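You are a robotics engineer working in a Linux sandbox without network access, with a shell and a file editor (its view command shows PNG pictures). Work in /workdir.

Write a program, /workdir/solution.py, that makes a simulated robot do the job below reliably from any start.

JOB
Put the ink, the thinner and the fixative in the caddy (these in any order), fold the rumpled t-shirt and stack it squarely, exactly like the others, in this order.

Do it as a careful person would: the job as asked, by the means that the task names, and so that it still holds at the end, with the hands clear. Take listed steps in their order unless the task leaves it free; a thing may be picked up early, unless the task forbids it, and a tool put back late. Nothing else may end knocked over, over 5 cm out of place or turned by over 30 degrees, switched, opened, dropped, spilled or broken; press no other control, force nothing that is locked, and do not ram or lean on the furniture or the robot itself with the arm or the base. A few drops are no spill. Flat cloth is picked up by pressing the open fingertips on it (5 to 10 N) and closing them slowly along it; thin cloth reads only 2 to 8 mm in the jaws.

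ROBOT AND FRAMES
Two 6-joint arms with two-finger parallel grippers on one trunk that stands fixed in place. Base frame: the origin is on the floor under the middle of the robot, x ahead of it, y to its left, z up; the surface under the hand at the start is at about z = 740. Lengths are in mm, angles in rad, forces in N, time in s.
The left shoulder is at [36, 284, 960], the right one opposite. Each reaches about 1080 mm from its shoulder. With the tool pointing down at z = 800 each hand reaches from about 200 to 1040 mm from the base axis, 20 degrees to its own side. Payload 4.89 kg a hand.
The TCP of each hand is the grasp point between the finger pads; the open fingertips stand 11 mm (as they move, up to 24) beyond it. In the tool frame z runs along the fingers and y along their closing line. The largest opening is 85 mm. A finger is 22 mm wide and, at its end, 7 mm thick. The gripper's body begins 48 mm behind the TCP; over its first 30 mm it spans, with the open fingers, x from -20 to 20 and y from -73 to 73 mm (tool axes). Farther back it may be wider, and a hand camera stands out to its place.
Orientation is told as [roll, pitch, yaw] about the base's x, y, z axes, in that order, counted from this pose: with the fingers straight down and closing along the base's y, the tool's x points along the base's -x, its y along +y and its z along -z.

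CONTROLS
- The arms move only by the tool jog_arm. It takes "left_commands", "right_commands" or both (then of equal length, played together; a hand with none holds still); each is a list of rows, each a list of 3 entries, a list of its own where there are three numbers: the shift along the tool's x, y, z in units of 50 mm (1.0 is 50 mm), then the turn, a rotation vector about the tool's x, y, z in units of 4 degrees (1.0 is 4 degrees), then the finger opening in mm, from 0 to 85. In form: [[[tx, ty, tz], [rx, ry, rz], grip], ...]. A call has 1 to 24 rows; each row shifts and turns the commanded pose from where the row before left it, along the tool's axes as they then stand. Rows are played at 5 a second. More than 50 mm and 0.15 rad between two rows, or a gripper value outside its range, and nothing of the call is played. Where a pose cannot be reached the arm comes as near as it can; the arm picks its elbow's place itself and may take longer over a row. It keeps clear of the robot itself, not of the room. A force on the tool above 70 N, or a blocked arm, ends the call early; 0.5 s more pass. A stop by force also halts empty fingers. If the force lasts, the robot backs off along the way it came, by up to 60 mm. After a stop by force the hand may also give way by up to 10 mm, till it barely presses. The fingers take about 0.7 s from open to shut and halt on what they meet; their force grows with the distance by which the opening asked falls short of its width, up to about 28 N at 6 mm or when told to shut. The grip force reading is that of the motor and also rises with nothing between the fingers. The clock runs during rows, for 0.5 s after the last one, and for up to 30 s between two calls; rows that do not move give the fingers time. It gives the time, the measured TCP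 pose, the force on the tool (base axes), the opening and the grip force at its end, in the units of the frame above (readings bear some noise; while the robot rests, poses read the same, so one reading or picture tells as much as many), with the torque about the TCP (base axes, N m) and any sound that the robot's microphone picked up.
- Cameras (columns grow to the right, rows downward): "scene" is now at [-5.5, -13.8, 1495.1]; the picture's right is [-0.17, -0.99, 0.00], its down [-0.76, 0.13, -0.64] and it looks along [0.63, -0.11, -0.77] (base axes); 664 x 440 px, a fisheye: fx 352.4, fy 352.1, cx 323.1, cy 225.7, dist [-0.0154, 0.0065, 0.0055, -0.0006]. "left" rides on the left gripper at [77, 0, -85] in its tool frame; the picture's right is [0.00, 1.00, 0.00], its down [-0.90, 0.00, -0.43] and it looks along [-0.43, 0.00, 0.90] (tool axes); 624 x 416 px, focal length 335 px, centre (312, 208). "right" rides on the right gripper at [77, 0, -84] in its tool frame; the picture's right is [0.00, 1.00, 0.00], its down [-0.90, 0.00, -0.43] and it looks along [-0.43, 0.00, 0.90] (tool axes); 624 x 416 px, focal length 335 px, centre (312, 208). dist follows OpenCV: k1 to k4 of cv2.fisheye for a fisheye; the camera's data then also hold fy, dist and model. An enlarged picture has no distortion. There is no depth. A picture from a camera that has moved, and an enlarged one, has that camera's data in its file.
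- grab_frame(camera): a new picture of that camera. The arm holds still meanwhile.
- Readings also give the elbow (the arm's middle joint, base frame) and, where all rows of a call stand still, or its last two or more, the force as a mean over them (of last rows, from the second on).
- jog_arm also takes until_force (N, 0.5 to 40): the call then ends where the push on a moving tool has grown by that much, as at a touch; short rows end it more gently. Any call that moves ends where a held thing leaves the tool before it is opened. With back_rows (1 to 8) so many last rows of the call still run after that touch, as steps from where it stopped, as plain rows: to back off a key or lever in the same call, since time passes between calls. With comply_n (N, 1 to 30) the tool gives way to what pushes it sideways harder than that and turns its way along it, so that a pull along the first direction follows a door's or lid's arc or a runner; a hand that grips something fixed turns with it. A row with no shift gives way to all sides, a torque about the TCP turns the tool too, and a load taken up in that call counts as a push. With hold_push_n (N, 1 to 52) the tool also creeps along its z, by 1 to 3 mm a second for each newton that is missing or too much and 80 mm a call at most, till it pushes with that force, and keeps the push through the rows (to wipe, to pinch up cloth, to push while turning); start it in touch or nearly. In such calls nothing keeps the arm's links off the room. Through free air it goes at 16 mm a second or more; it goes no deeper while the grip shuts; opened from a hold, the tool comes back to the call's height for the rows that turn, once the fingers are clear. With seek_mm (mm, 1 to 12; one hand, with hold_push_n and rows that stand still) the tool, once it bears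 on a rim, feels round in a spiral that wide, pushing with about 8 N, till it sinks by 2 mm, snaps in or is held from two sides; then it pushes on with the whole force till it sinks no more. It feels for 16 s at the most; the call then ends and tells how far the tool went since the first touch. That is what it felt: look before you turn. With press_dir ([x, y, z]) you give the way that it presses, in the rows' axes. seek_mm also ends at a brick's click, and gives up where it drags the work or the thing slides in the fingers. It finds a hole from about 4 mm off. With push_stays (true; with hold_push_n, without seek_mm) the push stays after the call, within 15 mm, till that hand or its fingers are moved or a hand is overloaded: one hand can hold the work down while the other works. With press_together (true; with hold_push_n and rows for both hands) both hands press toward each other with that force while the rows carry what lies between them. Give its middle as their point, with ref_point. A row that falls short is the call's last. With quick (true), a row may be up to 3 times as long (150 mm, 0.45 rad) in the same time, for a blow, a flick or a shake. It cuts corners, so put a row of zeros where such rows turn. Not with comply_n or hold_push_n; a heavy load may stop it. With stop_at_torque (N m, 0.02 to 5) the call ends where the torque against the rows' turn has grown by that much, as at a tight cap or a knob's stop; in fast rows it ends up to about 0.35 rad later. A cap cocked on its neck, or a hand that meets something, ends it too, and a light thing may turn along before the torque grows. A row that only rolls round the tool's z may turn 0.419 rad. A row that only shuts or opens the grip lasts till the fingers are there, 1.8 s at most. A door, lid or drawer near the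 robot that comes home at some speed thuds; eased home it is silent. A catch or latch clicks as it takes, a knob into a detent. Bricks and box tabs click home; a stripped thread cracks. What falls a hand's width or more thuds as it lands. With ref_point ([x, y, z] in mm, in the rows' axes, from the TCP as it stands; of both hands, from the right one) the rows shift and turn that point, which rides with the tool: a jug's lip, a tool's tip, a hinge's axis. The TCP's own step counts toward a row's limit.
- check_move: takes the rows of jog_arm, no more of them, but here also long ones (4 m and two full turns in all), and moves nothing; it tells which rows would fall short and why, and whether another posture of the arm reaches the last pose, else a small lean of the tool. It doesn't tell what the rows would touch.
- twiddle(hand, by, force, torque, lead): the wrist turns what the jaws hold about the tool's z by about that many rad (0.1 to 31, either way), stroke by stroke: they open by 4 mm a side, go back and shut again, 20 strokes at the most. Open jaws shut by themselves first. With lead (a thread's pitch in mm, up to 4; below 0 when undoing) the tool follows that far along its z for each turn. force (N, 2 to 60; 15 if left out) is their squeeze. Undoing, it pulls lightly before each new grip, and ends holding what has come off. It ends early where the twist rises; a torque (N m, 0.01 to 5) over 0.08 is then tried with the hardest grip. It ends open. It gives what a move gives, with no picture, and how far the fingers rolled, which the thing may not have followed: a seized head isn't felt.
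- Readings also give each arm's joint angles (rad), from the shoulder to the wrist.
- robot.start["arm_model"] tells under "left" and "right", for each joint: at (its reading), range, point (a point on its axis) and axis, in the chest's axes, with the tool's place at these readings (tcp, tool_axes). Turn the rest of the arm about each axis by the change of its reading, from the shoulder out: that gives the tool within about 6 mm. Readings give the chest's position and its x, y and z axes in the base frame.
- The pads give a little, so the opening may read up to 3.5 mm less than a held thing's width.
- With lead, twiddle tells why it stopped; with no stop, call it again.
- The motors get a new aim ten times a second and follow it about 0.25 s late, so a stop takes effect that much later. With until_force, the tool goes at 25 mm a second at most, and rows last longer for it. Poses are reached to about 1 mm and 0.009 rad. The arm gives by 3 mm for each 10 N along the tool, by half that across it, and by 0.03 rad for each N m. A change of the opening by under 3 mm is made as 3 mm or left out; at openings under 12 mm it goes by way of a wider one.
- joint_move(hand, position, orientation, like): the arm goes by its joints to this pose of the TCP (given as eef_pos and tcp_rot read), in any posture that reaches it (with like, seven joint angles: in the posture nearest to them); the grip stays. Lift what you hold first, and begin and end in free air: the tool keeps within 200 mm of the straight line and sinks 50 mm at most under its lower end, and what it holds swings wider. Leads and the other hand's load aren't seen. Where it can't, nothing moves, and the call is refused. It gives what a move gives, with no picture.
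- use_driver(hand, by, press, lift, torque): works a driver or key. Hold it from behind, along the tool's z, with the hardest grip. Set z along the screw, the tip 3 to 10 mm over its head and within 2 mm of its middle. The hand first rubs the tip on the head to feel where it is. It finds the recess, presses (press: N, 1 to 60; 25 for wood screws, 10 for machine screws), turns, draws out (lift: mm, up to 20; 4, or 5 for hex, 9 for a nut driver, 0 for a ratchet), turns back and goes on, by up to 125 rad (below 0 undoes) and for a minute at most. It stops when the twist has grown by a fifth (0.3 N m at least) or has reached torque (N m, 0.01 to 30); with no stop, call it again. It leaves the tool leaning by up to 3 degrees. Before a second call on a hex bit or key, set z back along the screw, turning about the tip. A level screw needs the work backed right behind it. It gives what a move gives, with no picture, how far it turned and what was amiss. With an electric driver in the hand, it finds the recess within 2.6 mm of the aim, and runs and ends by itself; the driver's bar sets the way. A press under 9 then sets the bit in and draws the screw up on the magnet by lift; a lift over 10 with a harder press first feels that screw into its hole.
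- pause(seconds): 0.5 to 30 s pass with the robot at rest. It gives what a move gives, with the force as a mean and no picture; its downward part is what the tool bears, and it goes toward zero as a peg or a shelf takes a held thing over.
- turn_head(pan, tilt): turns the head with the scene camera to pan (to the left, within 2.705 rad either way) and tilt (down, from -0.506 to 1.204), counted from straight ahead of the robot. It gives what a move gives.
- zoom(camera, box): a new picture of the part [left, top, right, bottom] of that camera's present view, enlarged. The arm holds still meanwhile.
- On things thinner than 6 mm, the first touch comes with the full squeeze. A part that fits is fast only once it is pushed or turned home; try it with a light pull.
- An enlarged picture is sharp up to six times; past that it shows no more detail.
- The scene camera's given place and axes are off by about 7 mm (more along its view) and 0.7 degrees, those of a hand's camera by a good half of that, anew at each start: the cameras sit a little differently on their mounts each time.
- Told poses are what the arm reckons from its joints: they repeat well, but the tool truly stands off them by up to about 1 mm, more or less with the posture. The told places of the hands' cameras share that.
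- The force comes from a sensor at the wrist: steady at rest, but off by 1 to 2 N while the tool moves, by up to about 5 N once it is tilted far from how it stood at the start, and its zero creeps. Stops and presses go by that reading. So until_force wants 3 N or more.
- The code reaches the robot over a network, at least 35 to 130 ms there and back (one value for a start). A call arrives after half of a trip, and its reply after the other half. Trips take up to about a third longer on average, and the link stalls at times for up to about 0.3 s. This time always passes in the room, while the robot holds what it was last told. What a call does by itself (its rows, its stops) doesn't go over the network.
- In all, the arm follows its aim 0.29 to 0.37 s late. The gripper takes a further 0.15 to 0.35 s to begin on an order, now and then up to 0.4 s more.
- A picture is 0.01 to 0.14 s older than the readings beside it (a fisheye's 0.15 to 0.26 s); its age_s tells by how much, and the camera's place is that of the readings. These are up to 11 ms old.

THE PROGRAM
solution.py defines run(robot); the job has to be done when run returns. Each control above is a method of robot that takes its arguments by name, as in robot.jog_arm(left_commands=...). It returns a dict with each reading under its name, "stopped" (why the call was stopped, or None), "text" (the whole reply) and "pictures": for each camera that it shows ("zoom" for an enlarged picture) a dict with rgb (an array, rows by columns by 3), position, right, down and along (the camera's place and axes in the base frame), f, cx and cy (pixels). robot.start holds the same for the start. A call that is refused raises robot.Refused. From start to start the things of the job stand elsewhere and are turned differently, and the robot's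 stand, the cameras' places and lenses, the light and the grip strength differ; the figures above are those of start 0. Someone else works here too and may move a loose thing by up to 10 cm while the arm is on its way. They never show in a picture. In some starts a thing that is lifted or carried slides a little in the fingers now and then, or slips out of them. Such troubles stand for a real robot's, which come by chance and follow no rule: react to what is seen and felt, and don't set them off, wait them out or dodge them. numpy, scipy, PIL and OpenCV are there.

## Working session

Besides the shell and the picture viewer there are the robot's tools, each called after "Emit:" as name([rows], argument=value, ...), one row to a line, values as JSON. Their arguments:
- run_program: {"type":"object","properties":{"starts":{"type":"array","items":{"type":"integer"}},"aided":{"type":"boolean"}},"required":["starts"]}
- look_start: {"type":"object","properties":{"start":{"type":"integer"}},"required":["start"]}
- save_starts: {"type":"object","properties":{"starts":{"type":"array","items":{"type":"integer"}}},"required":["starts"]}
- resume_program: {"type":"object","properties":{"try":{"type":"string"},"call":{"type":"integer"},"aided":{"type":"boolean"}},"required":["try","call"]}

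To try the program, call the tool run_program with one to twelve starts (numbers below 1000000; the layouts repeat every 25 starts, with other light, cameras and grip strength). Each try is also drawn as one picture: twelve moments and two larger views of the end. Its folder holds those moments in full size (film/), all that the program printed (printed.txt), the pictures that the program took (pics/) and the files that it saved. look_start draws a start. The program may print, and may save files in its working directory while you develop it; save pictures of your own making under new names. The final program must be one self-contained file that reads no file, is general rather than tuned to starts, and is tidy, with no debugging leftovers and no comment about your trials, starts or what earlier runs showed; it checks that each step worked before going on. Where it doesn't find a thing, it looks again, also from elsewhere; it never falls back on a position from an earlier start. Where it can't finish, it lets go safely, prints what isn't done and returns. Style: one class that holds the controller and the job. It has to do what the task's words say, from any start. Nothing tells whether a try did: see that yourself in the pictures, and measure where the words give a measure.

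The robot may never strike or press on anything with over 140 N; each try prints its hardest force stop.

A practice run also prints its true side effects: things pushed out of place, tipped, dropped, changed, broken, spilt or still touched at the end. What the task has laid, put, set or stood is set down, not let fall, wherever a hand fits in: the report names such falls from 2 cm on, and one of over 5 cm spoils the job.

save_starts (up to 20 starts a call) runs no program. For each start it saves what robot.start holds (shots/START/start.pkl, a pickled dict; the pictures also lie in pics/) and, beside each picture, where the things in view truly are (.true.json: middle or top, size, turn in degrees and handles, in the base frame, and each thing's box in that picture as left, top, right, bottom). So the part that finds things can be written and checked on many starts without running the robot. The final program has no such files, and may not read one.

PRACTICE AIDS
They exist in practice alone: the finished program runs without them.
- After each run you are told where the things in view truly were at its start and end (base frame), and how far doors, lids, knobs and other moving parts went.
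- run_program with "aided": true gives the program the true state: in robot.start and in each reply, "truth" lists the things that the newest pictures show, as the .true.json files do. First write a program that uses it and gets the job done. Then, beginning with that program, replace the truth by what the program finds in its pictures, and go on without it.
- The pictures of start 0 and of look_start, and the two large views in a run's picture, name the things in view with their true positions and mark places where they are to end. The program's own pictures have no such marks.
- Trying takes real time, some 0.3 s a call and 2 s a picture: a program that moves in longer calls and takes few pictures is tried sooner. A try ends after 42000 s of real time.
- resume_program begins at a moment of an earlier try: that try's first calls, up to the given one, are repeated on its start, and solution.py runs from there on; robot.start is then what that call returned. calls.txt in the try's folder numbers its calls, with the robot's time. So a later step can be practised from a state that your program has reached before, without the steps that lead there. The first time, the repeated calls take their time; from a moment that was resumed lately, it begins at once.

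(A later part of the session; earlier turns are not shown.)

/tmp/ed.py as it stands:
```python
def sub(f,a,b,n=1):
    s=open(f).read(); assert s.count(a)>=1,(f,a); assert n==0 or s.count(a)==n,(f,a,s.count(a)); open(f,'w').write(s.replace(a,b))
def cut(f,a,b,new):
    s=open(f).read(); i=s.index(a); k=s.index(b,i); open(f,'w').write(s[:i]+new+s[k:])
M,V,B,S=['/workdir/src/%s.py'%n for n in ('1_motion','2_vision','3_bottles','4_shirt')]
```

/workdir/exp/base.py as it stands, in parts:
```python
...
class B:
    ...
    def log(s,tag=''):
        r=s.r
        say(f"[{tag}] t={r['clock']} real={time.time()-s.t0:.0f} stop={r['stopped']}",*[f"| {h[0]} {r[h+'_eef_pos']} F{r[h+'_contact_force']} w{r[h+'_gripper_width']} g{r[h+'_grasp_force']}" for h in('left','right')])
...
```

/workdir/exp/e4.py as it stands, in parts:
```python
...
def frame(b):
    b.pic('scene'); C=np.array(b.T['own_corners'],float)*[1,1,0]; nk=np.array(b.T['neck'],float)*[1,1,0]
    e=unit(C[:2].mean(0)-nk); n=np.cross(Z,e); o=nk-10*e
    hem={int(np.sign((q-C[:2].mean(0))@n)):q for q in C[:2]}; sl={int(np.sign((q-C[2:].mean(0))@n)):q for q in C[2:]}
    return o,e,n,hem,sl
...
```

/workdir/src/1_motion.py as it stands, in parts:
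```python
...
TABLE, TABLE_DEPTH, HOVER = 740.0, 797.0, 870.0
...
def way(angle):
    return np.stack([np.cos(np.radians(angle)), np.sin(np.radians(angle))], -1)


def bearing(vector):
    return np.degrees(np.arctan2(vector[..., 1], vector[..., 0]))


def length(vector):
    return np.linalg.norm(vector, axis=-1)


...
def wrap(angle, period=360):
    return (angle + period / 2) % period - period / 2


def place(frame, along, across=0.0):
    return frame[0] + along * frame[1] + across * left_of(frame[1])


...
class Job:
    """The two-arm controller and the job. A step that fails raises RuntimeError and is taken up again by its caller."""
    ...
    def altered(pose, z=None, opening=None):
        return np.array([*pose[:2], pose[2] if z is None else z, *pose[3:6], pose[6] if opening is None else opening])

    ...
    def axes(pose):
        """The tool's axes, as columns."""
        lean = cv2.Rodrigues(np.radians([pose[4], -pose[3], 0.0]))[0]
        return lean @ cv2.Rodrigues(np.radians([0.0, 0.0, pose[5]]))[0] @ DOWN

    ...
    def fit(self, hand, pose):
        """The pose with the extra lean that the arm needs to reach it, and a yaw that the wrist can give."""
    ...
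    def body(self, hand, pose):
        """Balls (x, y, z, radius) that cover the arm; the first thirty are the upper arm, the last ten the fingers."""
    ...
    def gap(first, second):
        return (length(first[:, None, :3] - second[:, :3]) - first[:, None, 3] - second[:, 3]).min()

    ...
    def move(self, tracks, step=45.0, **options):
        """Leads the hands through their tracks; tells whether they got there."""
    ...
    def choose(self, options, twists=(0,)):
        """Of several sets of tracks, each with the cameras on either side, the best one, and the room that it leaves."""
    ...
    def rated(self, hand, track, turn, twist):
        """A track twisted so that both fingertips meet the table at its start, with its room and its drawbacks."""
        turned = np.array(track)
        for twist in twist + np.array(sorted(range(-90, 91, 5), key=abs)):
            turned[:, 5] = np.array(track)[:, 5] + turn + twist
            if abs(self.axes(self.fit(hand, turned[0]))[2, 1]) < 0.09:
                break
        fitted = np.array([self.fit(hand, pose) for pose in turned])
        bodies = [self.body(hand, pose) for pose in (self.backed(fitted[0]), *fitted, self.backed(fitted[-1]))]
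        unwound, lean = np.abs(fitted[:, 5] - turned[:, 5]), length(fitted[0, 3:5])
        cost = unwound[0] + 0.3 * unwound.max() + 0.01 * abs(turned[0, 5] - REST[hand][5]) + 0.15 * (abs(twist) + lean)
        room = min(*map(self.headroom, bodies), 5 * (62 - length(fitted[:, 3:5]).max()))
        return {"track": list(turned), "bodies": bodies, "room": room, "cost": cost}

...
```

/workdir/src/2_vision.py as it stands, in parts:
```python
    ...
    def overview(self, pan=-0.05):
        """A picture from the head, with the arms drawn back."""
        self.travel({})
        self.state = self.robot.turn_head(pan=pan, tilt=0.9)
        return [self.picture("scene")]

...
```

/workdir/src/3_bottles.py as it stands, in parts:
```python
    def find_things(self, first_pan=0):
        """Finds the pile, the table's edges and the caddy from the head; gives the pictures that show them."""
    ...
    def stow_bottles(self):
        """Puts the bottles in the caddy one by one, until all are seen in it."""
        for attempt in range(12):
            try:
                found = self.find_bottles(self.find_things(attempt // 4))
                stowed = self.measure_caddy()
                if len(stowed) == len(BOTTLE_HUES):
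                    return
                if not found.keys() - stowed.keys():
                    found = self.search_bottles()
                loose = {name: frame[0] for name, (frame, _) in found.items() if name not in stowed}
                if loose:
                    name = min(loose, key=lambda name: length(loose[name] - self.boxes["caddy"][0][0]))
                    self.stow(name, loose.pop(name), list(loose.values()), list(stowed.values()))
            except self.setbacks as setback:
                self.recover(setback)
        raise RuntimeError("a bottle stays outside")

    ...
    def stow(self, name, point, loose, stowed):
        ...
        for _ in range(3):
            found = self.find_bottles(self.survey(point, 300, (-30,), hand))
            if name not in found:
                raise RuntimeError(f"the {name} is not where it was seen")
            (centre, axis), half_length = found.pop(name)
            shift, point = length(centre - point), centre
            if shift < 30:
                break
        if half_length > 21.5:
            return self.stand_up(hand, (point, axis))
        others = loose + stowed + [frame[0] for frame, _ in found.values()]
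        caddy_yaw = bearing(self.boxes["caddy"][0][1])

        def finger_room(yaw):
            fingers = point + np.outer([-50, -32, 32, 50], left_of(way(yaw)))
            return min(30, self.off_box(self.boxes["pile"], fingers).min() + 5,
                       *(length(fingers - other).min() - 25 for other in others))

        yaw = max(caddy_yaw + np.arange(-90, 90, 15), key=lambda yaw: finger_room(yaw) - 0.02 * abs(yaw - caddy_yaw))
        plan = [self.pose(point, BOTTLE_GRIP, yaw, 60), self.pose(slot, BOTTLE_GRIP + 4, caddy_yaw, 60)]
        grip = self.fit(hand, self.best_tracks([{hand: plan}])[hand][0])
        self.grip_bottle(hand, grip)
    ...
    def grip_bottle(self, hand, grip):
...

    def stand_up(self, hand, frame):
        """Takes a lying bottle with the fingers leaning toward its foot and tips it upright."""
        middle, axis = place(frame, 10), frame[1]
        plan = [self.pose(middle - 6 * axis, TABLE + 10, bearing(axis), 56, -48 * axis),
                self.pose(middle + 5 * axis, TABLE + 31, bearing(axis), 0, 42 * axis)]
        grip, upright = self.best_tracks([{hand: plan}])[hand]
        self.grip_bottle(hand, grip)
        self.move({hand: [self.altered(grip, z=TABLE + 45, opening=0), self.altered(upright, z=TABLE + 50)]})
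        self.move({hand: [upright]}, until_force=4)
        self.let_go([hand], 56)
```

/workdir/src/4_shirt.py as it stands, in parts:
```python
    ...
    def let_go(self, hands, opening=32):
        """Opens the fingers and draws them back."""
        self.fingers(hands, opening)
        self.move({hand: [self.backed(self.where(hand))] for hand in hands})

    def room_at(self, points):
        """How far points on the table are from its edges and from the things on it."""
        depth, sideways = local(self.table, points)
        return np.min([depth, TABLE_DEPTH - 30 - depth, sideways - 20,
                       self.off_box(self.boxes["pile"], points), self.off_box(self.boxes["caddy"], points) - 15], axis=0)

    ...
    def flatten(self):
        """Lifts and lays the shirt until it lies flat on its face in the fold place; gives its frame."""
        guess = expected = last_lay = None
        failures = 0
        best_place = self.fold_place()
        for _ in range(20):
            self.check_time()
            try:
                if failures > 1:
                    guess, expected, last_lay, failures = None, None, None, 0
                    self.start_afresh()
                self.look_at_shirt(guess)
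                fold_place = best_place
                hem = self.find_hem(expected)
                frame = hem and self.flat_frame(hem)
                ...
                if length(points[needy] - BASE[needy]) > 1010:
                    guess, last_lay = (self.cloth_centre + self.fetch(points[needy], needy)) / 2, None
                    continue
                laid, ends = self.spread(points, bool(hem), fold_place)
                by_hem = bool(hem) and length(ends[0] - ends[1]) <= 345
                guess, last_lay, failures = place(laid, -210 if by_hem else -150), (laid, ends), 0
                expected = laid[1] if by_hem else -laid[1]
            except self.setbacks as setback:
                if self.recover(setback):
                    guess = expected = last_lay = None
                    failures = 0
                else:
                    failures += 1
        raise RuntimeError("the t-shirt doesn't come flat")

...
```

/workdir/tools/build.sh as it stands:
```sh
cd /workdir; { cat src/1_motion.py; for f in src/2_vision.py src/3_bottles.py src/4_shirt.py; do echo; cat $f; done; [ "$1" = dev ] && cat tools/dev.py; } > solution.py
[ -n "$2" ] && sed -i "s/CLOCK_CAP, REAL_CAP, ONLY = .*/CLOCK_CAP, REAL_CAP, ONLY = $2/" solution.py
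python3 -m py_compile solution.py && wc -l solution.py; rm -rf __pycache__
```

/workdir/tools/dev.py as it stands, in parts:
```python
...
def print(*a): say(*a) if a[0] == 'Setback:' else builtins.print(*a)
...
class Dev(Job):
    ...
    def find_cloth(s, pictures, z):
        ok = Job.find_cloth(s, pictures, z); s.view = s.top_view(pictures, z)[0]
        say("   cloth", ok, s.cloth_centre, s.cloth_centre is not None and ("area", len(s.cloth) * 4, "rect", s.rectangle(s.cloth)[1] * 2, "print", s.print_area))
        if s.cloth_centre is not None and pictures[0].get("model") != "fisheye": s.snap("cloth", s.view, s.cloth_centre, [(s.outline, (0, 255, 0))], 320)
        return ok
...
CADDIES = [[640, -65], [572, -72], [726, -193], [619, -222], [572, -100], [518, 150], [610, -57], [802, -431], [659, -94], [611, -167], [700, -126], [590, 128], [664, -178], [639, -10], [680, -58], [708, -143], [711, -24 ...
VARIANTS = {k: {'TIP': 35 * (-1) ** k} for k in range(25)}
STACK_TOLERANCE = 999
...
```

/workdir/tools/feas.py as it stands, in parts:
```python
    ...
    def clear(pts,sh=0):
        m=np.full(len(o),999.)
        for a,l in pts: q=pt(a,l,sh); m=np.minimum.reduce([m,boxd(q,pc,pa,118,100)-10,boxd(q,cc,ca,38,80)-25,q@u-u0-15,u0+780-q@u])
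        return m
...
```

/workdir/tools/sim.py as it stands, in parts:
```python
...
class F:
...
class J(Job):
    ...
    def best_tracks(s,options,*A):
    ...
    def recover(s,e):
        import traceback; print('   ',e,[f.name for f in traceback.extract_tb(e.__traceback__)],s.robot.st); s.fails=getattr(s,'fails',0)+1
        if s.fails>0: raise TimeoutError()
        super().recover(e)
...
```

```bash
cd /workdir && sed -n '/TIPPING/,$p' runs/015_start126/log.txt | grep -v truth | cut -c1-200 | head -50
```

```text
   TIPPING -35
12 t=21.9 r=77 stow/set_down n6  | l [ 678  102  786    6   35 -100] F[-0.4  1.1 -0.6] w29.2 g35   
13 t=23.3 r=84 stow/set_down/let_go n1  | l [ 678  102  786    6   35 -100] F[-0.4  1.1 -0.3] w59.6 g0   
14 t=24.6 r=89 stow/set_down/let_go n3  | l [ 667   43  870    6   35 -100] F[-0.4  1.6 -0.2] w59.6 g0   
!!! SETBACK tipped ['stow_bottles', 'stow', 'set_down']
Setback: tipped
16 t=30.9 r=109 find_things/overview/travel n14  | l [ 432  561 1080    0    0  -60] F[ 0.  -0.6 -0.4] w59.6 g0 | r [ 431 -450 1080    0    0   60] F[ 0.1  0.1 -0.2] w60.5 g0   
18 t=31.9 find_things/overview/picture PIC 4 scene 
   bottles {} {'ink': (array([383.,  87.]), 0, 23), 'thinner': (array([451.,  96.]), 0, 25), 'fixative': (array([665.,  79.]), -96, 31)}
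19 t=35.0 r=125 measure_caddy/survey/travel n9  | l [ 430  561 1080    0    0  -60] F[ 0.2  0.2 -0.2] w59.6 g0 | r [ 577  -90 1050    0    0  123] F[-0.2  0.1 -0.6] w60.5 g0   
20 t=35.0 measure_caddy/survey/picture PIC 5 right 
   bottles {'stowed': True} {}
   measure_caddy {}
21 t=39.5 r=142 stow/survey/travel n13  | l [ 640   38  932    0    0 -120] F[-0.3  0.1  0.1] w59.6 g0 | r [ 431 -451 1079    0    0   60] F[0.  0.3 0.1] w60.5 g0   
22 t=39.5 stow/survey/picture PIC 6 left 
   bottles {} {'thinner': (array([463., 104.]), -180, 31), 'fixative': (array([677.,  91.]), -97, 28)}
   room 9 {'left': array([677.,  88., 750.,   6.,  48., -97.,  56.])}
23 t=41.8 r=151 stow/stand_up/grip_bottle/travel n7  | l [660 -44 870   6  48 -97] F[-0.5  1.6  0.3] w55.7 g0 | r [ 430 -450 1080    0    0   60] F[-0.2  0.1 -0.1] w60.5 g0   
24 t=44.0 r=158 stow/stand_up/grip_bottle n3  | l [671  47 785   6  48 -97] F[-0.4  1.6  0.1] w55.7 g0   
25 t=46.8 r=167 stow/stand_up/grip_bottle n2  | l [677  88 750   6  48 -97] F[-0.2  1.4  0.1] w55.7 g0   
26 t=48.9 r=178 stow/stand_up/grip_bottle n1  | l [677  88 750   6  48 -97] F[-0.1  1.2  0.1] w29.2 g35   
27 t=52.2 r=195 stow/stand_up n13  | l [675  76 791  -5 -42 -97] F[ 0.9 -0.1 -0.5] w29.2 g34   
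28 t=53.7 r=203 stow/stand_up n1  | l [676  76 770  -5 -42 -97] F[ 0.9 -0.2 -0.6] w29.2 g34   
29 t=55.0 r=211 stow/stand_up/let_go n1  | l [676  76 770  -5 -42 -97] F[ 1.  -0.1 -0.1] w55.9 g0   
30 t=56.2 r=215 stow/stand_up/let_go n3  | l [686 166 871  -5 -42 -97] F[ 0.6  0.2 -0.7] w55.9 g0   
31 t=59.4 r=226 find_things/overview/travel n12  | l [ 432  561 1080    0    0  -60] F[-0.2 -0.6 -0.1] w55.9 g0 | r [ 430 -450 1080    0    0   60] F[-0.3  0.5  0.3] w60.5 g0   
33 t=60.4 find_things/overview/picture PIC 7 scene 
   bottles {} {'ink': (array([384.,  87.]), 0, 22), 'thinner': (array([451.,  96.]), 0, 25), 'fixative': (array([671.,  72.]), 0, 33)}
34 t=63.2 r=243 measure_caddy/survey/travel n9  | l [ 430  561 1080    0    0  -60] F[ 0.6 -0.1 -0.4] w55.9 g0 | r [ 575  -88 1053    0    0  124] F[-0.3  0.2  0.1] w60.5 g0   
35 t=63.2 measure_caddy/survey/picture PIC 8 right 
   bottles {'stowed': True} {}
   measure_caddy {}
36 t=67.9 r=260 stow/survey/travel n14  | l [ 647   31  931    0    0 -120] F[ 0.   0.1 -0.1] w60.0 g0 | r [ 429 -450 1078    0    0   60] F[-0.1  0.6  0. ] w60.5 g0   
37 t=67.9 stow/survey/picture PIC 9 left 
   bottles {} {'ink': (array([399.,  97.]), 156, 35), 'thinner': (array([463., 104.]), 180, 31), 'fixative': (array([677.,  85.]), 148, 16)}
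   room 25 {'left': array([ 677.,   85.,  776.,    0.,    0., -100.,   60.])}
38 t=70.2 r=270 stow/grip_bottle/travel n3  | l [ 678   83  871    0    0 -100] F[-0.1 -0.1 -0.3] w60.0 g0 | r [ 430 -450 1079    0    0   60] F[-0.1  0.4  0. ] w60.5 g0   
39 t=71.1 r=274 stow/grip_bottle n1  | l [ 678   85  830    0    0 -100] F[0.3 0.  0. ] w60.0 g0   
40 t=74.0 r=282 stow/grip_bottle n2  | l [ 677   85  777    0    0 -100] F[-0.1 -0.1 -0.3] w60.0 g0   
41 t=75.7 r=289 stow/grip_bottle n1  | l [ 677   85  777    0    0 -100] F[-0.3 -0.4 -0.3] w29.2 g35   
42 t=79.0 r=306 stow/set_down n9  | l [ 566 -118  823    0    0 -101] F[ 0.  0. -1.] w29.2 g35   
43 t=79.9 r=311 stow/set_down n1  | l [ 566 -117  824    0    0 -100] F[ 0.1 -0.2 -1. ] w29.2 g34   
44 t=82.7 r=323 stow/set_down n2  | l [ 566 -118  780    0    0 -101] F[0.3 0.3 0.2] w29.2 g35  STOP stopped in row 2 (left hand): the force on the tool changed by as much as was asked; the commanded 
45 t=84.0 r=329 stow/set_down/let_go n1  | l [ 566 -118  780    0    0 -101] F[-0.1 -0.1  0. ] w43.7 g0   
46 t=85.0 r=333 stow/set_down/let_go n2  | l [ 566 -118  871    0    0 -101] F[ 0.1 -0.4 -0.4] w43.7 g0   
47 t=89.1 r=348 find_things/overview/travel n17  | l [ 428  559 1082    0    0  -60] F[ 0.   0.2 -0.8] w43.7 g0 | r [ 430 -450 1079    0    0   60] F[-0.3  0.5  0.4] w60.5 g0   
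49 t=90.2 find_things/overview/picture PIC 10 scene 
   bottles {} {'ink': (array([383.,  87.]), 0, 23), 'thinner': (array([451.,  96.]), 0, 25)}
50 t=93.2 r=363 measure_caddy/survey/travel n9  | l [ 430  559 1080    0    0  -60] F[ 0.  -0.3 -0.3] w43.7 g0 | r [ 577  -90 1049    0    0  124] F[-0.1  0.  -0.1] w60.5 g0   
51 t=93.2 measure_caddy/survey/picture PIC 11 right 
```

```bash
cd /workdir && sed -n '/TIPPING/,$p' runs/015_start134/log.txt | sed 's/array//g' | cut -c1-260 | sed -n 5,32p; for s in 125 126 127 128 130 131 132 138 141 145; do echo == $s; grep -B3 -m1 -E "room.*750" runs/015_start$s/log.txt | sed 's/array//g' | grep -v PIC | cut -c1-300; done
```

```text
!!! SETBACK tipped ['stow_bottles', 'stow', 'set_down']
Setback: tipped
16 t=31.2 r=101 find_things/overview/travel n13  | l [ 430  560 1080    0    0  -60] F[-0.1  0.   0.4] w85.2 g0 | r [ 432 -450 1079    0    0   60] F[-0.1  0.4 -0.4] w59.6 g0   
   truth [('ink', ([403.,  -5., 777.]), -111.0, [30.0, 29.0, 74.0]), ('thinner', ([484.,  14., 755.]), 123.0, [30.0, 29.0, 74.0]), ('fixative', ([689., 116., 777.]), -175.0, [30.0, 29.0, 74.0])]
18 t=32.2 find_things/overview/picture PIC 4 scene 
   bottles {} {'ink': (([406.,  -7.]), 0, 22), 'thinner': (([477.,   8.]), -147, 35), 'fixative': (([691., 115.]), 3, 33)}
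19 t=34.9 r=116 measure_caddy/survey/travel n8  | l [ 430  560 1080    0    0  -60] F[-0.6  0.1  0.2] w85.2 g0 | r [ 624 -181 1051    0    0  114] F[-0.3  0.1  0.3] w59.6 g0   
   truth [('ink', ([403.,  -5., 777.]), -111.0, [30.0, 29.0, 74.0]), ('thinner', ([484.,  14., 755.]), 123.0, [30.0, 29.0, 74.0]), ('fixative', ([689., 116., 777.]), -175.0, [30.0, 29.0, 74.0])]
20 t=34.9 measure_caddy/survey/picture PIC 5 right 
   bottles {'stowed': True} {}
   measure_caddy {}
21 t=37.3 r=125 stow/survey/travel n7  | l [ 430  560 1080    0    0  -60] F[-0.4 -0.1  0.2] w85.2 g0 | r [443  39 930   0   0 136] F[-0.3  0.   0.2] w59.6 g0   
   truth [('ink', ([403.,  -5., 777.]), -111.0, [30.0, 29.0, 74.0]), ('thinner', ([484.,  14., 755.]), 123.0, [30.0, 29.0, 74.0]), ('fixative', ([689., 116., 777.]), -175.0, [30.0, 29.0, 74.0])]
22 t=37.3 stow/survey/picture PIC 6 right 
   bottles {} {'ink': (([413.,  -6.]), 176, 18), 'thinner': (([480.,   7.]), 33, 29)}
   room 12 {'right': ([484.,  10., 750., -40., -26., -57.,  56.])}
23 t=43.1 r=148 stow/stand_up/grip_bottle/travel n24  | l [ 430  560 1080    0    0  -60] F[-0.8 -0.2  0.3] w85.2 g0 | r [590  81 874 -26 -16 -49] F[-0.6  0.3 -1. ] w55.5 g0   
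24 t=44.0 r=152 stow/stand_up/grip_bottle/travel n1  | l [ 430  560 1080    0    0  -60] F[-0.4 -0.3  0.1] w85.2 g0 | r [596  83 872 -27 -17 -57] F[-0.3  0.1 -0.5] w55.5 g0   
25 t=45.3 r=156 stow/stand_up/grip_bottle n3  | r [518  31 786 -40 -27 -57] F[-0.3  0.  -0.8] w55.5 g0   
26 t=47.9 r=164 stow/stand_up/grip_bottle n2  | r [494  17 762 -40 -26 -57] F[-1.3 -0.6  0.3] w55.5 g0  STOP stopped in row 2 (right hand): the force on the tool changed by as much as was asked; the commanded pose now lies on the row's line, as far along as th
!!! SETBACK the fingers met something on their way down ['stow_bottles', 'stow', 'stand_up', 'grip_bottle']
Setback: the fingers met something on their way down
27 t=49.4 r=169 find_things/overview/travel n4  | r [596  82 870 -28 -17 -57] F[-0.5  0.1 -0.8] w55.5 g0   
28 t=53.3 r=185 find_things/overview/travel n16  | l [ 430  560 1080    0    0  -60] F[-0.2 -0.5 -0.1] w85.2 g0 | r [ 428 -450 1078    0    0   60] F[ 0.2  0.7 -0.2] w55.5 g0   
   truth [('ink', ([403.,  -5., 777.]), -111.0, [30.0, 29.0, 74.0]), ('thinner', ([554., -37., 755.]), -30.0, [30.0, 29.0, 74.0]), ('fixative', ([689., 116., 777.]), -175.0, [30.0, 29.0, 74.0])]
30 t=54.4 find_things/overview/picture PIC 7 scene 
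   bottles {} {'ink': (([406.,  -7.]), 0, 22), 'thinner': (([556., -29.]), -117, 33), 'fixative': (([691., 115.]), 3, 33)}
31 t=57.0 r=200 measure_caddy/survey/travel n8  | l [ 430  561 1080    0    0  -60] F[-0.3  0.1  0.4] w85.2 g0 | r [ 623 -181 1050    0    0  114] F[ 0.1  0.3 -0.3] w59.6 g0   
== 125
   truth [('ink', ([442.,  17., 777.]), -4.0, [30.0, 29.0, 74.0]), ('thinner', ([569., -77., 755.]), -171.0, [30.0, 29.0, 74.0]), ('fixative', ([455., 106., 777.]), 37.0, [30.0, 29.0, 74.0])]
   bottles {} {'ink': (([454.,   3.]), -39, 12), 'thinner': (([567., -71.]), -83, 29)}
   room -24 {'right': ([568., -75., 750.,  -6.,  48.,  97.,  56.])}
== 126
   truth [('ink', ([388.,  90., 777.]), -57.0, [30.0, 29.0, 74.0]), ('thinner', ([455., 101., 777.]), -138.0, [30.0, 29.0, 74.0]), ('fixative', ([677.,  81., 755.]), -7.0, [30.0, 29.0, 74.0])]
   bottles {} {'thinner': (([463., 104.]), -180, 31), 'fixative': (([677.,  91.]), -97, 28)}
   room 9 {'left': ([677.,  88., 750.,   6.,  48., -97.,  56.])}
== 127
   truth [('ink', ([734.,  31., 777.]), -128.0, [30.0, 29.0, 74.0]), ('thinner', ([644., -90., 755.]), -50.0, [30.0, 29.0, 74.0]), ('fixative', ([847., -31., 777.]), -96.0, [30.0, 29.0, 74.0])]
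   bottles {} {'ink': (([735.,  27.]), 58, 23), 'thinner': (([654., -86.]), -138, 29)}
   room 11 {'right': ([ 651.,  -88.,  750.,   36.,   32., -138.,   56.])}
== 128
   truth [('ink', ([571.,  30., 777.]), -72.0, [30.0, 29.0, 74.0]), ('thinner', ([668.,  99., 777.]), 52.0, [30.0, 29.0, 74.0]), ('fixative', ([704., -29., 755.]), 175.0, [30.0, 29.0, 74.0])]
   bottles {} {'ink': (([584.,  22.]), -24, 17), 'thinner': (([674.,  76.]), -149, 12), 'fixative': (([702., -37.]), 85, 27)}
   room 4 {'right': ([702., -33., 750.,  -4., -48.,  85.,  56.])}
== 130
   truth [('ink', ([723., 183., 777.]), -95.0, [30.0, 29.0, 74.0]), ('thinner', ([700.,  45., 755.]), -72.0, [30.0, 29.0, 74.0]), ('fixative', ([629., -90., 777.]), 145.0, [30.0, 29.0, 74.0])]
   bottles {} {'thinner': (([694.,  45.]), 18, 28)}
   room -20 {'left': ([697.,  46., 750., -46., -15.,  18.,  56.])}
== 131
   truth [('ink', ([744., 202., 777.]), 30.0, [30.0, 29.0, 74.0]), ('thinner', ([440., 124., 777.]), -155.0, [30.0, 29.0, 74.0]), ('fixative', ([597., 156., 755.]), 162.0, [30.0, 29.0, 74.0])]
   bottles {} {'thinner': (([446., 123.]), -156, 25), 'fixative': (([594., 144.]), 72, 29)}
   room 24 {'left': ([595., 148., 750., -15., -46.,  72.,  56.])}
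== 132
   truth [('ink', ([ 847., -148.,  755.]), -151.0, [30.0, 29.0, 74.0]), ('thinner', ([ 827., -475.,  781.]), -98.0, [30.0, 29.0, 74.0]), ('fixative', ([ 741., -113.,  777.]), 41.0, [30.0, 29.0, 74.0])]
   bottles {} {'ink': (([ 849., -147.]), 119, 28), 'fixative': (([ 748., -108.]), 148, 19)}
   room 38 {'right': ([ 847., -144.,  750.,   24.,  -42.,  119.,   56.])}
== 138
   truth [('ink', ([548., 220., 777.]), 86.0, [30.0, 29.0, 74.0]), ('thinner', ([637., 140., 755.]), -12.0, [30.0, 29.0, 74.0]), ('fixative', ([663., 297., 777.]), 149.0, [30.0, 29.0, 74.0])]
   bottles {} {'ink': (([559., 219.]), 153, 17), 'thinner': (([642., 151.]), -103, 29)}
   room -25 {'left': ([ 642.,  147.,  750.,   10.,   47., -103.,   56.])}
== 141
   truth [('ink', ([590., -92., 777.]), -157.0, [30.0, 29.0, 74.0]), ('thinner', ([654., 135., 777.]), -123.0, [30.0, 29.0, 74.0]), ('fixative', ([674., -66., 755.]), 1.0, [30.0, 29.0, 74.0])]
   bottles {} {'ink': (([598., -97.]), 0, 20), 'fixative': (([679., -61.]), -90, 29)}
   room -25 {'right': ([679., -65., 750.,   0.,  48., -90.,  56.])}
== 145
   truth [('ink', ([647., -64., 755.]), -173.0, [30.0, 29.0, 74.0]), ('thinner', ([518., -57., 777.]), 26.0, [30.0, 29.0, 74.0]), ('fixative', ([720.,  51., 777.]), -105.0, [30.0, 29.0, 74.0])]
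   bottles {} {'ink': (([652., -57.]), -83, 28), 'thinner': (([532., -57.]), 176, 21), 'fixative': (([722.,  44.]), 55, 22)}
   room -29 {'right': ([652., -61., 750.,  -6.,  48.,  97.,  56.])}
```

```bash
cd /workdir && python3 - <<'E'
exec(open('/tmp/ed.py').read())
s=open(B).read(); i=s.index("    def stand_up(self")
open(B,'w').write(s[:i]+'''    def stand_up(self, hand, frame, others):
        """Tips a lying bottle upright, the fingers leaning toward its foot; or lays it so that there is room for that."""
        def tipping(middle, yaw):
            plan = [self.pose(middle - 6 * way(yaw), TABLE + 10, yaw, 56, -48 * way(yaw)),
                    self.pose(middle + 5 * way(yaw), TABLE + 31, yaw, 0, 42 * way(yaw))]
            tracks, room = self.choose([{hand: plan}])
            for pose in tracks[hand]:
                reached = self.fit(hand, pose)
                room = min(room, self.gap(self.body(hand, reached), standing), 20 - length(reached[3:5] - pose[3:5]),
                           20 - 2 * abs(wrap(reached[5] - yaw, 180)))
            return tracks[hand], room

        def merit(spot, turn):
            return tipping(spot, yaw + turn)[1] + min(self.room_at(spot), 60) + min(length(standing[:, :2] - spot).min(), 80)

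        standing = np.array([[*other, TABLE + 50, 20] for other in (*others, self.boxes["caddy"][0][0])])
        middle, yaw = place(frame, 10), bearing(frame[1])
        (grip, goal), room = tipping(middle, yaw)
        if room < 3:
            spot, turn = max(itertools.product(middle + 60 * way(np.arange(0, 360, 45.0)), range(-90, 91, 45)),
                             key=lambda choice: merit(*choice))
            plan = [self.pose(middle, TABLE + 8, yaw, 46), self.pose(spot, TABLE + 8, yaw + turn, 0)]
            grip, goal = self.best_tracks([{hand: plan}])[hand]
        self.grip_bottle(hand, self.fit(hand, grip))
        self.move({hand: [self.altered(grip, z=TABLE + 55, opening=0), self.altered(goal, z=TABLE + 55)]})
        self.move({hand: [goal]}, until_force=4)
        self.let_go([hand], 56)
''')
sub(B,'''        if half_length > 21.5:
            return self.stand_up(hand, (point, axis))
        others = loose + stowed + [frame[0] for frame, _ in found.values()]
''','''        others = loose + stowed + [frame[0] for frame, _ in found.values()]
        if half_length > 21.5:
            return self.stand_up(hand, (point, axis), others)
''')
sub(B,'''        for attempt in range(12):
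            try:
                found''','''        failures = 0
        for attempt in range(12):
            try:
                found''')
sub(B,'''                    name = min(loose, key=lambda name: length(loose[name] - self.boxes["caddy"][0][0]))
''','''                    caddy = self.boxes["caddy"][0][0]
                    name = sorted(loose, key=lambda name: length(loose[name] - caddy))[failures % len(loose)]
''')
sub(B,'''                self.recover(setback)
        raise RuntimeError("a bottle stays''','''                self.recover(setback)
                failures += 1
        raise RuntimeError("a bottle stays''')
sub(M,'''            if abs(self.axes(self.fit(hand, turned[0]))[2, 1]) < 0.09:
                break
''','''            slope = abs(self.axes(self.fit(hand, turned[0]))[2, 1])
            if slope < 0.09:
                break
''')
sub(M,'''        room = min(*map(self.headroom, bodies), 5 * (62 - length(fitted[:, 3:5]).max()))
''','''        room = min(*map(self.headroom, bodies), 5 * (62 - length(fitted[:, 3:5]).max()), 400 * (0.25 - slope))
''')
E
cat > /tmp/su.py <<'E'
import sys
src=open('/workdir/tools/sim.py').read().split('for i in [int(a)')[0]; exec(src)
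cases={0:((567,-71),-83),5:((694,45),18),9:((480,7),33),13:((642,151),-103),16:((679,-61),-90),20:((652,-57),-83),1:((677,91),-97),2:((654,-86),-138),3:((702,-37),85)}
hands={0:'right',5:'left',9:'right',13:'left',16:'right',20:'right',1:'left',2:'right',3:'right'}
for i,(p,a) in cases.items():
    f=F(i); j=Job(f); j.find_things(); log=[]
    j.grip_bottle=lambda h,g:log.append(g); j.let_go=lambda *a:0
    j.move=lambda t,**k:log.append(list(t.values())[0][-1])
    others=[q for q in f.bot.values() if length(q-p)>60]; fr=(np.array(p,float),way(a)); t0=time.process_time()
    for k in range(3):
        log.clear(); j.stand_up(hands[i],fr,others); print(i,k,log[0].round(),log[-1].round(),round(time.process_time()-t0,1))
        if length(log[0][3:5])>30: break
        ax=way(bearing(fr[1])+log[-1][5]-log[0][5]); fr=(log[-1][:2]-10*ax,ax)
E
OMP_NUM_THREADS=1 python3 /tmp/su.py
```

```text
Traceback (most recent call last):
  File "/tmp/su.py", line 11, in <module>
    log.clear(); j.stand_up(hands[i],fr,others); print(i,k,log[0].round(),log[-1].round(),round(time.process_time()-t0,1))
                 ~~~~~~~~~~^^^^^^^^^^^^^^^^^^^^
  File "<string>", line 722, in stand_up
  File "<string>", line 293, in best_tracks
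RuntimeError: no room for the hands
```

```bash
cd /workdir && python3 - <<'E'
exec(open('/tmp/ed.py').read())
sub(B,'''            plan = [self.pose(middle, TABLE + 8, yaw, 46), self.pose(spot, TABLE + 8, yaw + turn, 0)]
            grip, goal = self.best_tracks([{hand: plan}])[hand]''','''            plan = [self.pose(middle, TABLE + 10, yaw, 46), self.pose(spot, TABLE + 9, yaw + turn, 0)]
            grip, goal = self.choose([{hand: plan}])[0][hand]''')
E
OMP_NUM_THREADS=1 python3 /tmp/su.py
```

```text
0 0 [568. -81. 750.   0.   0.  97.  46.] [526. -38. 749.   0.   0.  97.   0.] 0.2
0 1 [526. -38. 750.   0.   0.  97.  46.] [526.  22. 749.   0.   0.  97.   0.] 0.3
0 2 [526.  22. 750.   0.   0.  97.  46.] [526.  82. 749.   0.   0.  97.   0.] 0.5
5 0 [704.  48. 750.   0.   0.  18.  46.] [764.  48. 749.   0.   0.  63.   0.] 0.2
5 1 [761.  43. 750. -22. -43.  63.  56.] [766.  53. 771.  19.  37.  63.   0.] 0.2
9 0 [488.  12. 750.   0.   0.  33.  46.] [548.  12. 749.   0.   0.  78.   0.] 0.2
9 1 [547.   7. 750. -10. -47.  78.  56.] [549.  17. 771.   9.  41.  78.   0.] 0.2
13 0 [ 640.  141.  750.    0.    0. -103.   46.] [ 682.  184.  749.    0.    0. -148.    0.] 0.2
13 1 [ 687.  187.  750.   41.   25. -148.   56.] [ 678.  181.  771.  -36.  -22. -148.    0.] 0.2
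16 0 [679. -71. 750.   0.   0. -90.  46.] [739. -71. 749.   0.   0. -45.   0.] 0.2
16 1 [735. -67. 750. -34.  34. -45.  56.] [743. -75. 771.  30. -30. -45.   0.] 0.2
20 0 [653. -67. 750.   0.   0. -83.  46.] [713. -67. 749.   0.   0. -38.   0.] 0.2
20 1 [708. -63. 750. -38.  30. -38.  56.] [717. -70. 771.  33. -26. -38.   0.] 0.2
1 0 [677.  87. 750.   6.  48. -97.  56.] [675.  76. 771.  -5. -42. -97.   0.] 0.0
2 0 [647. -93. 750.   0.   0.  42.  46.] [689. -50. 749.   0.   0.  42.   0.] 0.1
2 1 [ 693.  -46.  750.   36.   32. -138.   56.] [ 685.  -54.  771.  -31.  -28. -138.    0.] 0.2
3 0 [702. -33. 750.  -4. -48.  85.  56.] [703. -22. 771.   4.  42.  85.   0.] 0.0
```

```bash
cd /workdir && python3 - <<'E'
exec(open('/tmp/ed.py').read())
cut(B,"        def merit(spot, turn):","        self.grip_bottle(hand, self.fit(hand, grip))",'''        def merit(spot, turn):
            room = min(self.room_at(spot) + 10, length(taken - spot).min(), 70)
            return 2 * min(tipping(spot, yaw + turn)[1], 12) + room - 0.05 * length(spot - middle)

        standing = np.array([[*other, TABLE + 50, 20] for other in (*others, self.boxes["caddy"][0][0])])
        middle, yaw = place(frame, 10), bearing(frame[1])
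        (grip, goal), room = tipping(middle, yaw)
        if room < 3:
            self.find_cloth(self.overview(), TABLE)
            taken = standing[:, :2] if self.cloth_centre is None else np.vstack([standing[:, :2], self.cloth])
            spots = middle + np.concatenate([radius * way(np.arange(0, 360, 45.0)) for radius in (60, 140)])
            spot, turn = max(itertools.product(spots, range(-90, 91, 45)), key=lambda choice: merit(*choice))
            plan = [self.pose(middle, TABLE + 10, yaw, 46), self.pose(spot, TABLE + 9, yaw + turn, 0)]
            grip, goal = self.choose([{hand: plan}])[0][hand]
''')
sub(B,"        self.move({hand: [self.altered(grip, z=TABLE + 55, opening=0), self.altered(goal, z=TABLE + 55)]})\n","""        height = TABLE + (95 if length(goal[:2] - grip[:2]) > 100 else 52)
        self.move({hand: [self.altered(grip, z=height, opening=0), self.altered(goal, z=height), self.altered(goal, z=TABLE + 50)]})
""")
E
OMP_NUM_THREADS=1 python3 /tmp/su.py; sed -n '/def stand_up/,$p' src/3_bottles.py
```

```text
    def stand_up(self, hand, frame, others):
        """Tips a lying bottle upright, the fingers leaning toward its foot; or lays it so that there is room for that."""
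        def tipping(middle, yaw):
            plan = [self.pose(middle - 6 * way(yaw), TABLE + 10, yaw, 56, -48 * way(yaw)),
                    self.pose(middle + 5 * way(yaw), TABLE + 31, yaw, 0, 42 * way(yaw))]
            tracks, room = self.choose([{hand: plan}])
            for pose in tracks[hand]:
                reached = self.fit(hand, pose)
                room = min(room, self.gap(self.body(hand, reached), standing), 20 - length(reached[3:5] - pose[3:5]),
                           20 - 2 * abs(wrap(reached[5] - yaw, 180)))
            return tracks[hand], room

        def merit(spot, turn):
            room = min(self.room_at(spot) + 10, length(taken - spot).min(), 70)
            return 2 * min(tipping(spot, yaw + turn)[1], 12) + room - 0.05 * length(spot - middle)

        standing = np.array([[*other, TABLE + 50, 20] for other in (*others, self.boxes["caddy"][0][0])])
        middle, yaw = place(frame, 10), bearing(frame[1])
        (grip, goal), room = tipping(middle, yaw)
        if room < 3:
            self.find_cloth(self.overview(), TABLE)
            taken = standing[:, :2] if self.cloth_centre is None else np.vstack([standing[:, :2], self.cloth])
            spots = middle + np.concatenate([radius * way(np.arange(0, 360, 45.0)) for radius in (60, 140)])
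            spot, turn = max(itertools.product(spots, range(-90, 91, 45)), key=lambda choice: merit(*choice))
            plan = [self.pose(middle, TABLE + 10, yaw, 46), self.pose(spot, TABLE + 9, yaw + turn, 0)]
            grip, goal = self.choose([{hand: plan}])[0][hand]
        self.grip_bottle(hand, self.fit(hand, grip))
        height = TABLE + (95 if length(goal[:2] - grip[:2]) > 100 else 52)
        self.move({hand: [self.altered(grip, z=height, opening=0), self.altered(goal, z=height), self.altered(goal, z=TABLE + 50)]})
        self.move({hand: [goal]}, until_force=4)
        self.let_go([hand], 56)Traceback (most recent call last):
  File "/tmp/su.py", line 11, in <module>
    log.clear(); j.stand_up(hands[i],fr,others); print(i,k,log[0].round(),log[-1].round(),round(time.process_time()-t0,1))
                 ~~~~~~~~~~^^^^^^^^^^^^^^^^^^^^
  File "<string>", line 720, in stand_up
  File "<string>", line 372, in overview
  File "<string>", line 266, in travel
RuntimeError: an arm was stopped on its way
```

```bash
cd /workdir && python3 - <<'E'
exec(open('/tmp/ed.py').read())
sub('/tmp/su.py',"log=[]\n","log=[]; ov=j.overview(); j.overview=lambda:ov\n")
sub(B,"""        self.move({hand: [self.altered(grip, z=height, opening=0), self.altered(goal, z=height), self.altered(goal, z=TABLE + 50)]})
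""","""        self.move({hand: [self.altered(pose, z, 0) for pose, z in ((grip, height), (goal, height), (goal, TABLE + 50))]})
""")
sub(B,'"""Tips a lying bottle upright, the fingers leaning toward its foot; or lays it so that there is room for that."""','"""Tips a lying bottle upright, the fingers leaning toward its foot, or lays it where there is room for that."""')
E
OMP_NUM_THREADS=1 python3 /tmp/su.py
```

```text
0 0 [568. -81. 750.   0.   0.  97.  46.] [ 568. -221.  749.    0.    0.   97.    0.] 0.6
0 1 [ 567. -215.  750.   -6.   48.  -83.   56.] [ 569. -226.  771.    5.  -42.  -83.    0.] 0.6
5 0 [704.  48. 750.   0.   0.  18.  46.] [661.   6. 749.   0.   0. -27.   0.] 0.7
5 1 [656.   8. 750. -34.  18. -27.  56.] [666.   3. 771.  37. -19. -27.   0.] 0.7
9 0 [488.  12. 750.   0.   0.  33.  46.] [548.  12. 749.   0.   0.  78.   0.] 0.6
9 1 [547.   7. 750. -10. -47.  78.  56.] [549.  17. 771.   9.  41.  78.   0.] 0.6
13 0 [ 640.  141.  750.    0.    0. -103.   46.] [ 682.  184.  749.    0.    0. -148.    0.] 0.7
13 1 [ 687.  187.  750.   41.   25. -148.   56.] [ 678.  181.  771.  -36.  -22. -148.    0.] 0.7
16 0 [679. -71. 750.   0.   0. -90.  46.] [721. -29. 749.   0.   0. -45.   0.] 0.6
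16 1 [717. -24. 750. -34.  34. -45.  56.] [725. -32. 771.  30. -30. -45.   0.] 0.6
20 0 [653. -67. 750.   0.   0. -83.  46.] [713. -67. 749.   0.   0. -38.   0.] 0.6
20 1 [708. -63. 750. -38.  30. -38.  56.] [717. -70. 771.  33. -26. -38.   0.] 0.6
1 0 [677.  87. 750.   6.  48. -97.  56.] [675.  76. 771.  -5. -42. -97.   0.] 0.0
2 0 [647. -93. 750.   0.   0.  42.  46.] [689. -50. 749.   0.   0.  42.   0.] 0.6
2 1 [ 693.  -46.  750.   36.   32. -138.   56.] [ 685.  -54.  771.  -31.  -28. -138.    0.] 0.6
3 0 [702. -33. 750.  -4. -48.  85.  56.] [703. -22. 771.   4.  42.  85.   0.] 0.0
```

```bash
cd /workdir && python3 - <<'E'
exec(open('/tmp/ed.py').read())
sub('tools/dev.py',"VARIANTS = {k: {'TIP': 35 * (-1) ** k} for k in range(25)}","VARIANTS = {0: {'TIP': 35}, 13: {'TIP': -35}, 16: {'TIP': 35}, 10: {'STACK_TOLERANCE': 0}}")
E
bash tools/build.sh dev '720, 7000, None'; grep -n "CLOCK_CAP, REAL_CAP, ONLY =" solution.py; cp solution.py runs/sol_016.py; rm -rf /tmp/src_016; cp -r src /tmp/src_016; OMP_NUM_THREADS=1 python3 tools/sim.py 0 21 | cut -c1-200
```

```text
1406 solution.py
1313:LOG = open("log.txt", "w"); T0 = time.time(); CLOCK_CAP, REAL_CAP, ONLY = 720, 7000, None
0 done ones 4 calls 134 pics 42 clock 280.2 held 67 gap 60 lean 22 cpu 12 lay1 (array([789., 309.]), -20) lay2 (array([767., 226.]), -15) bot [-1.0, 48.0, -51.0] [-76.6  -0.2]
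21 done ones 4 calls 145 pics 45 clock 297.2 held 68 gap 65 lean 45 cpu 16 lay1 (array([970.,   0.]), 0) lay2 (array([1019.,   29.]), -15) bot [49.0, -1.0, -51.0] [-75.5   0.2]
```

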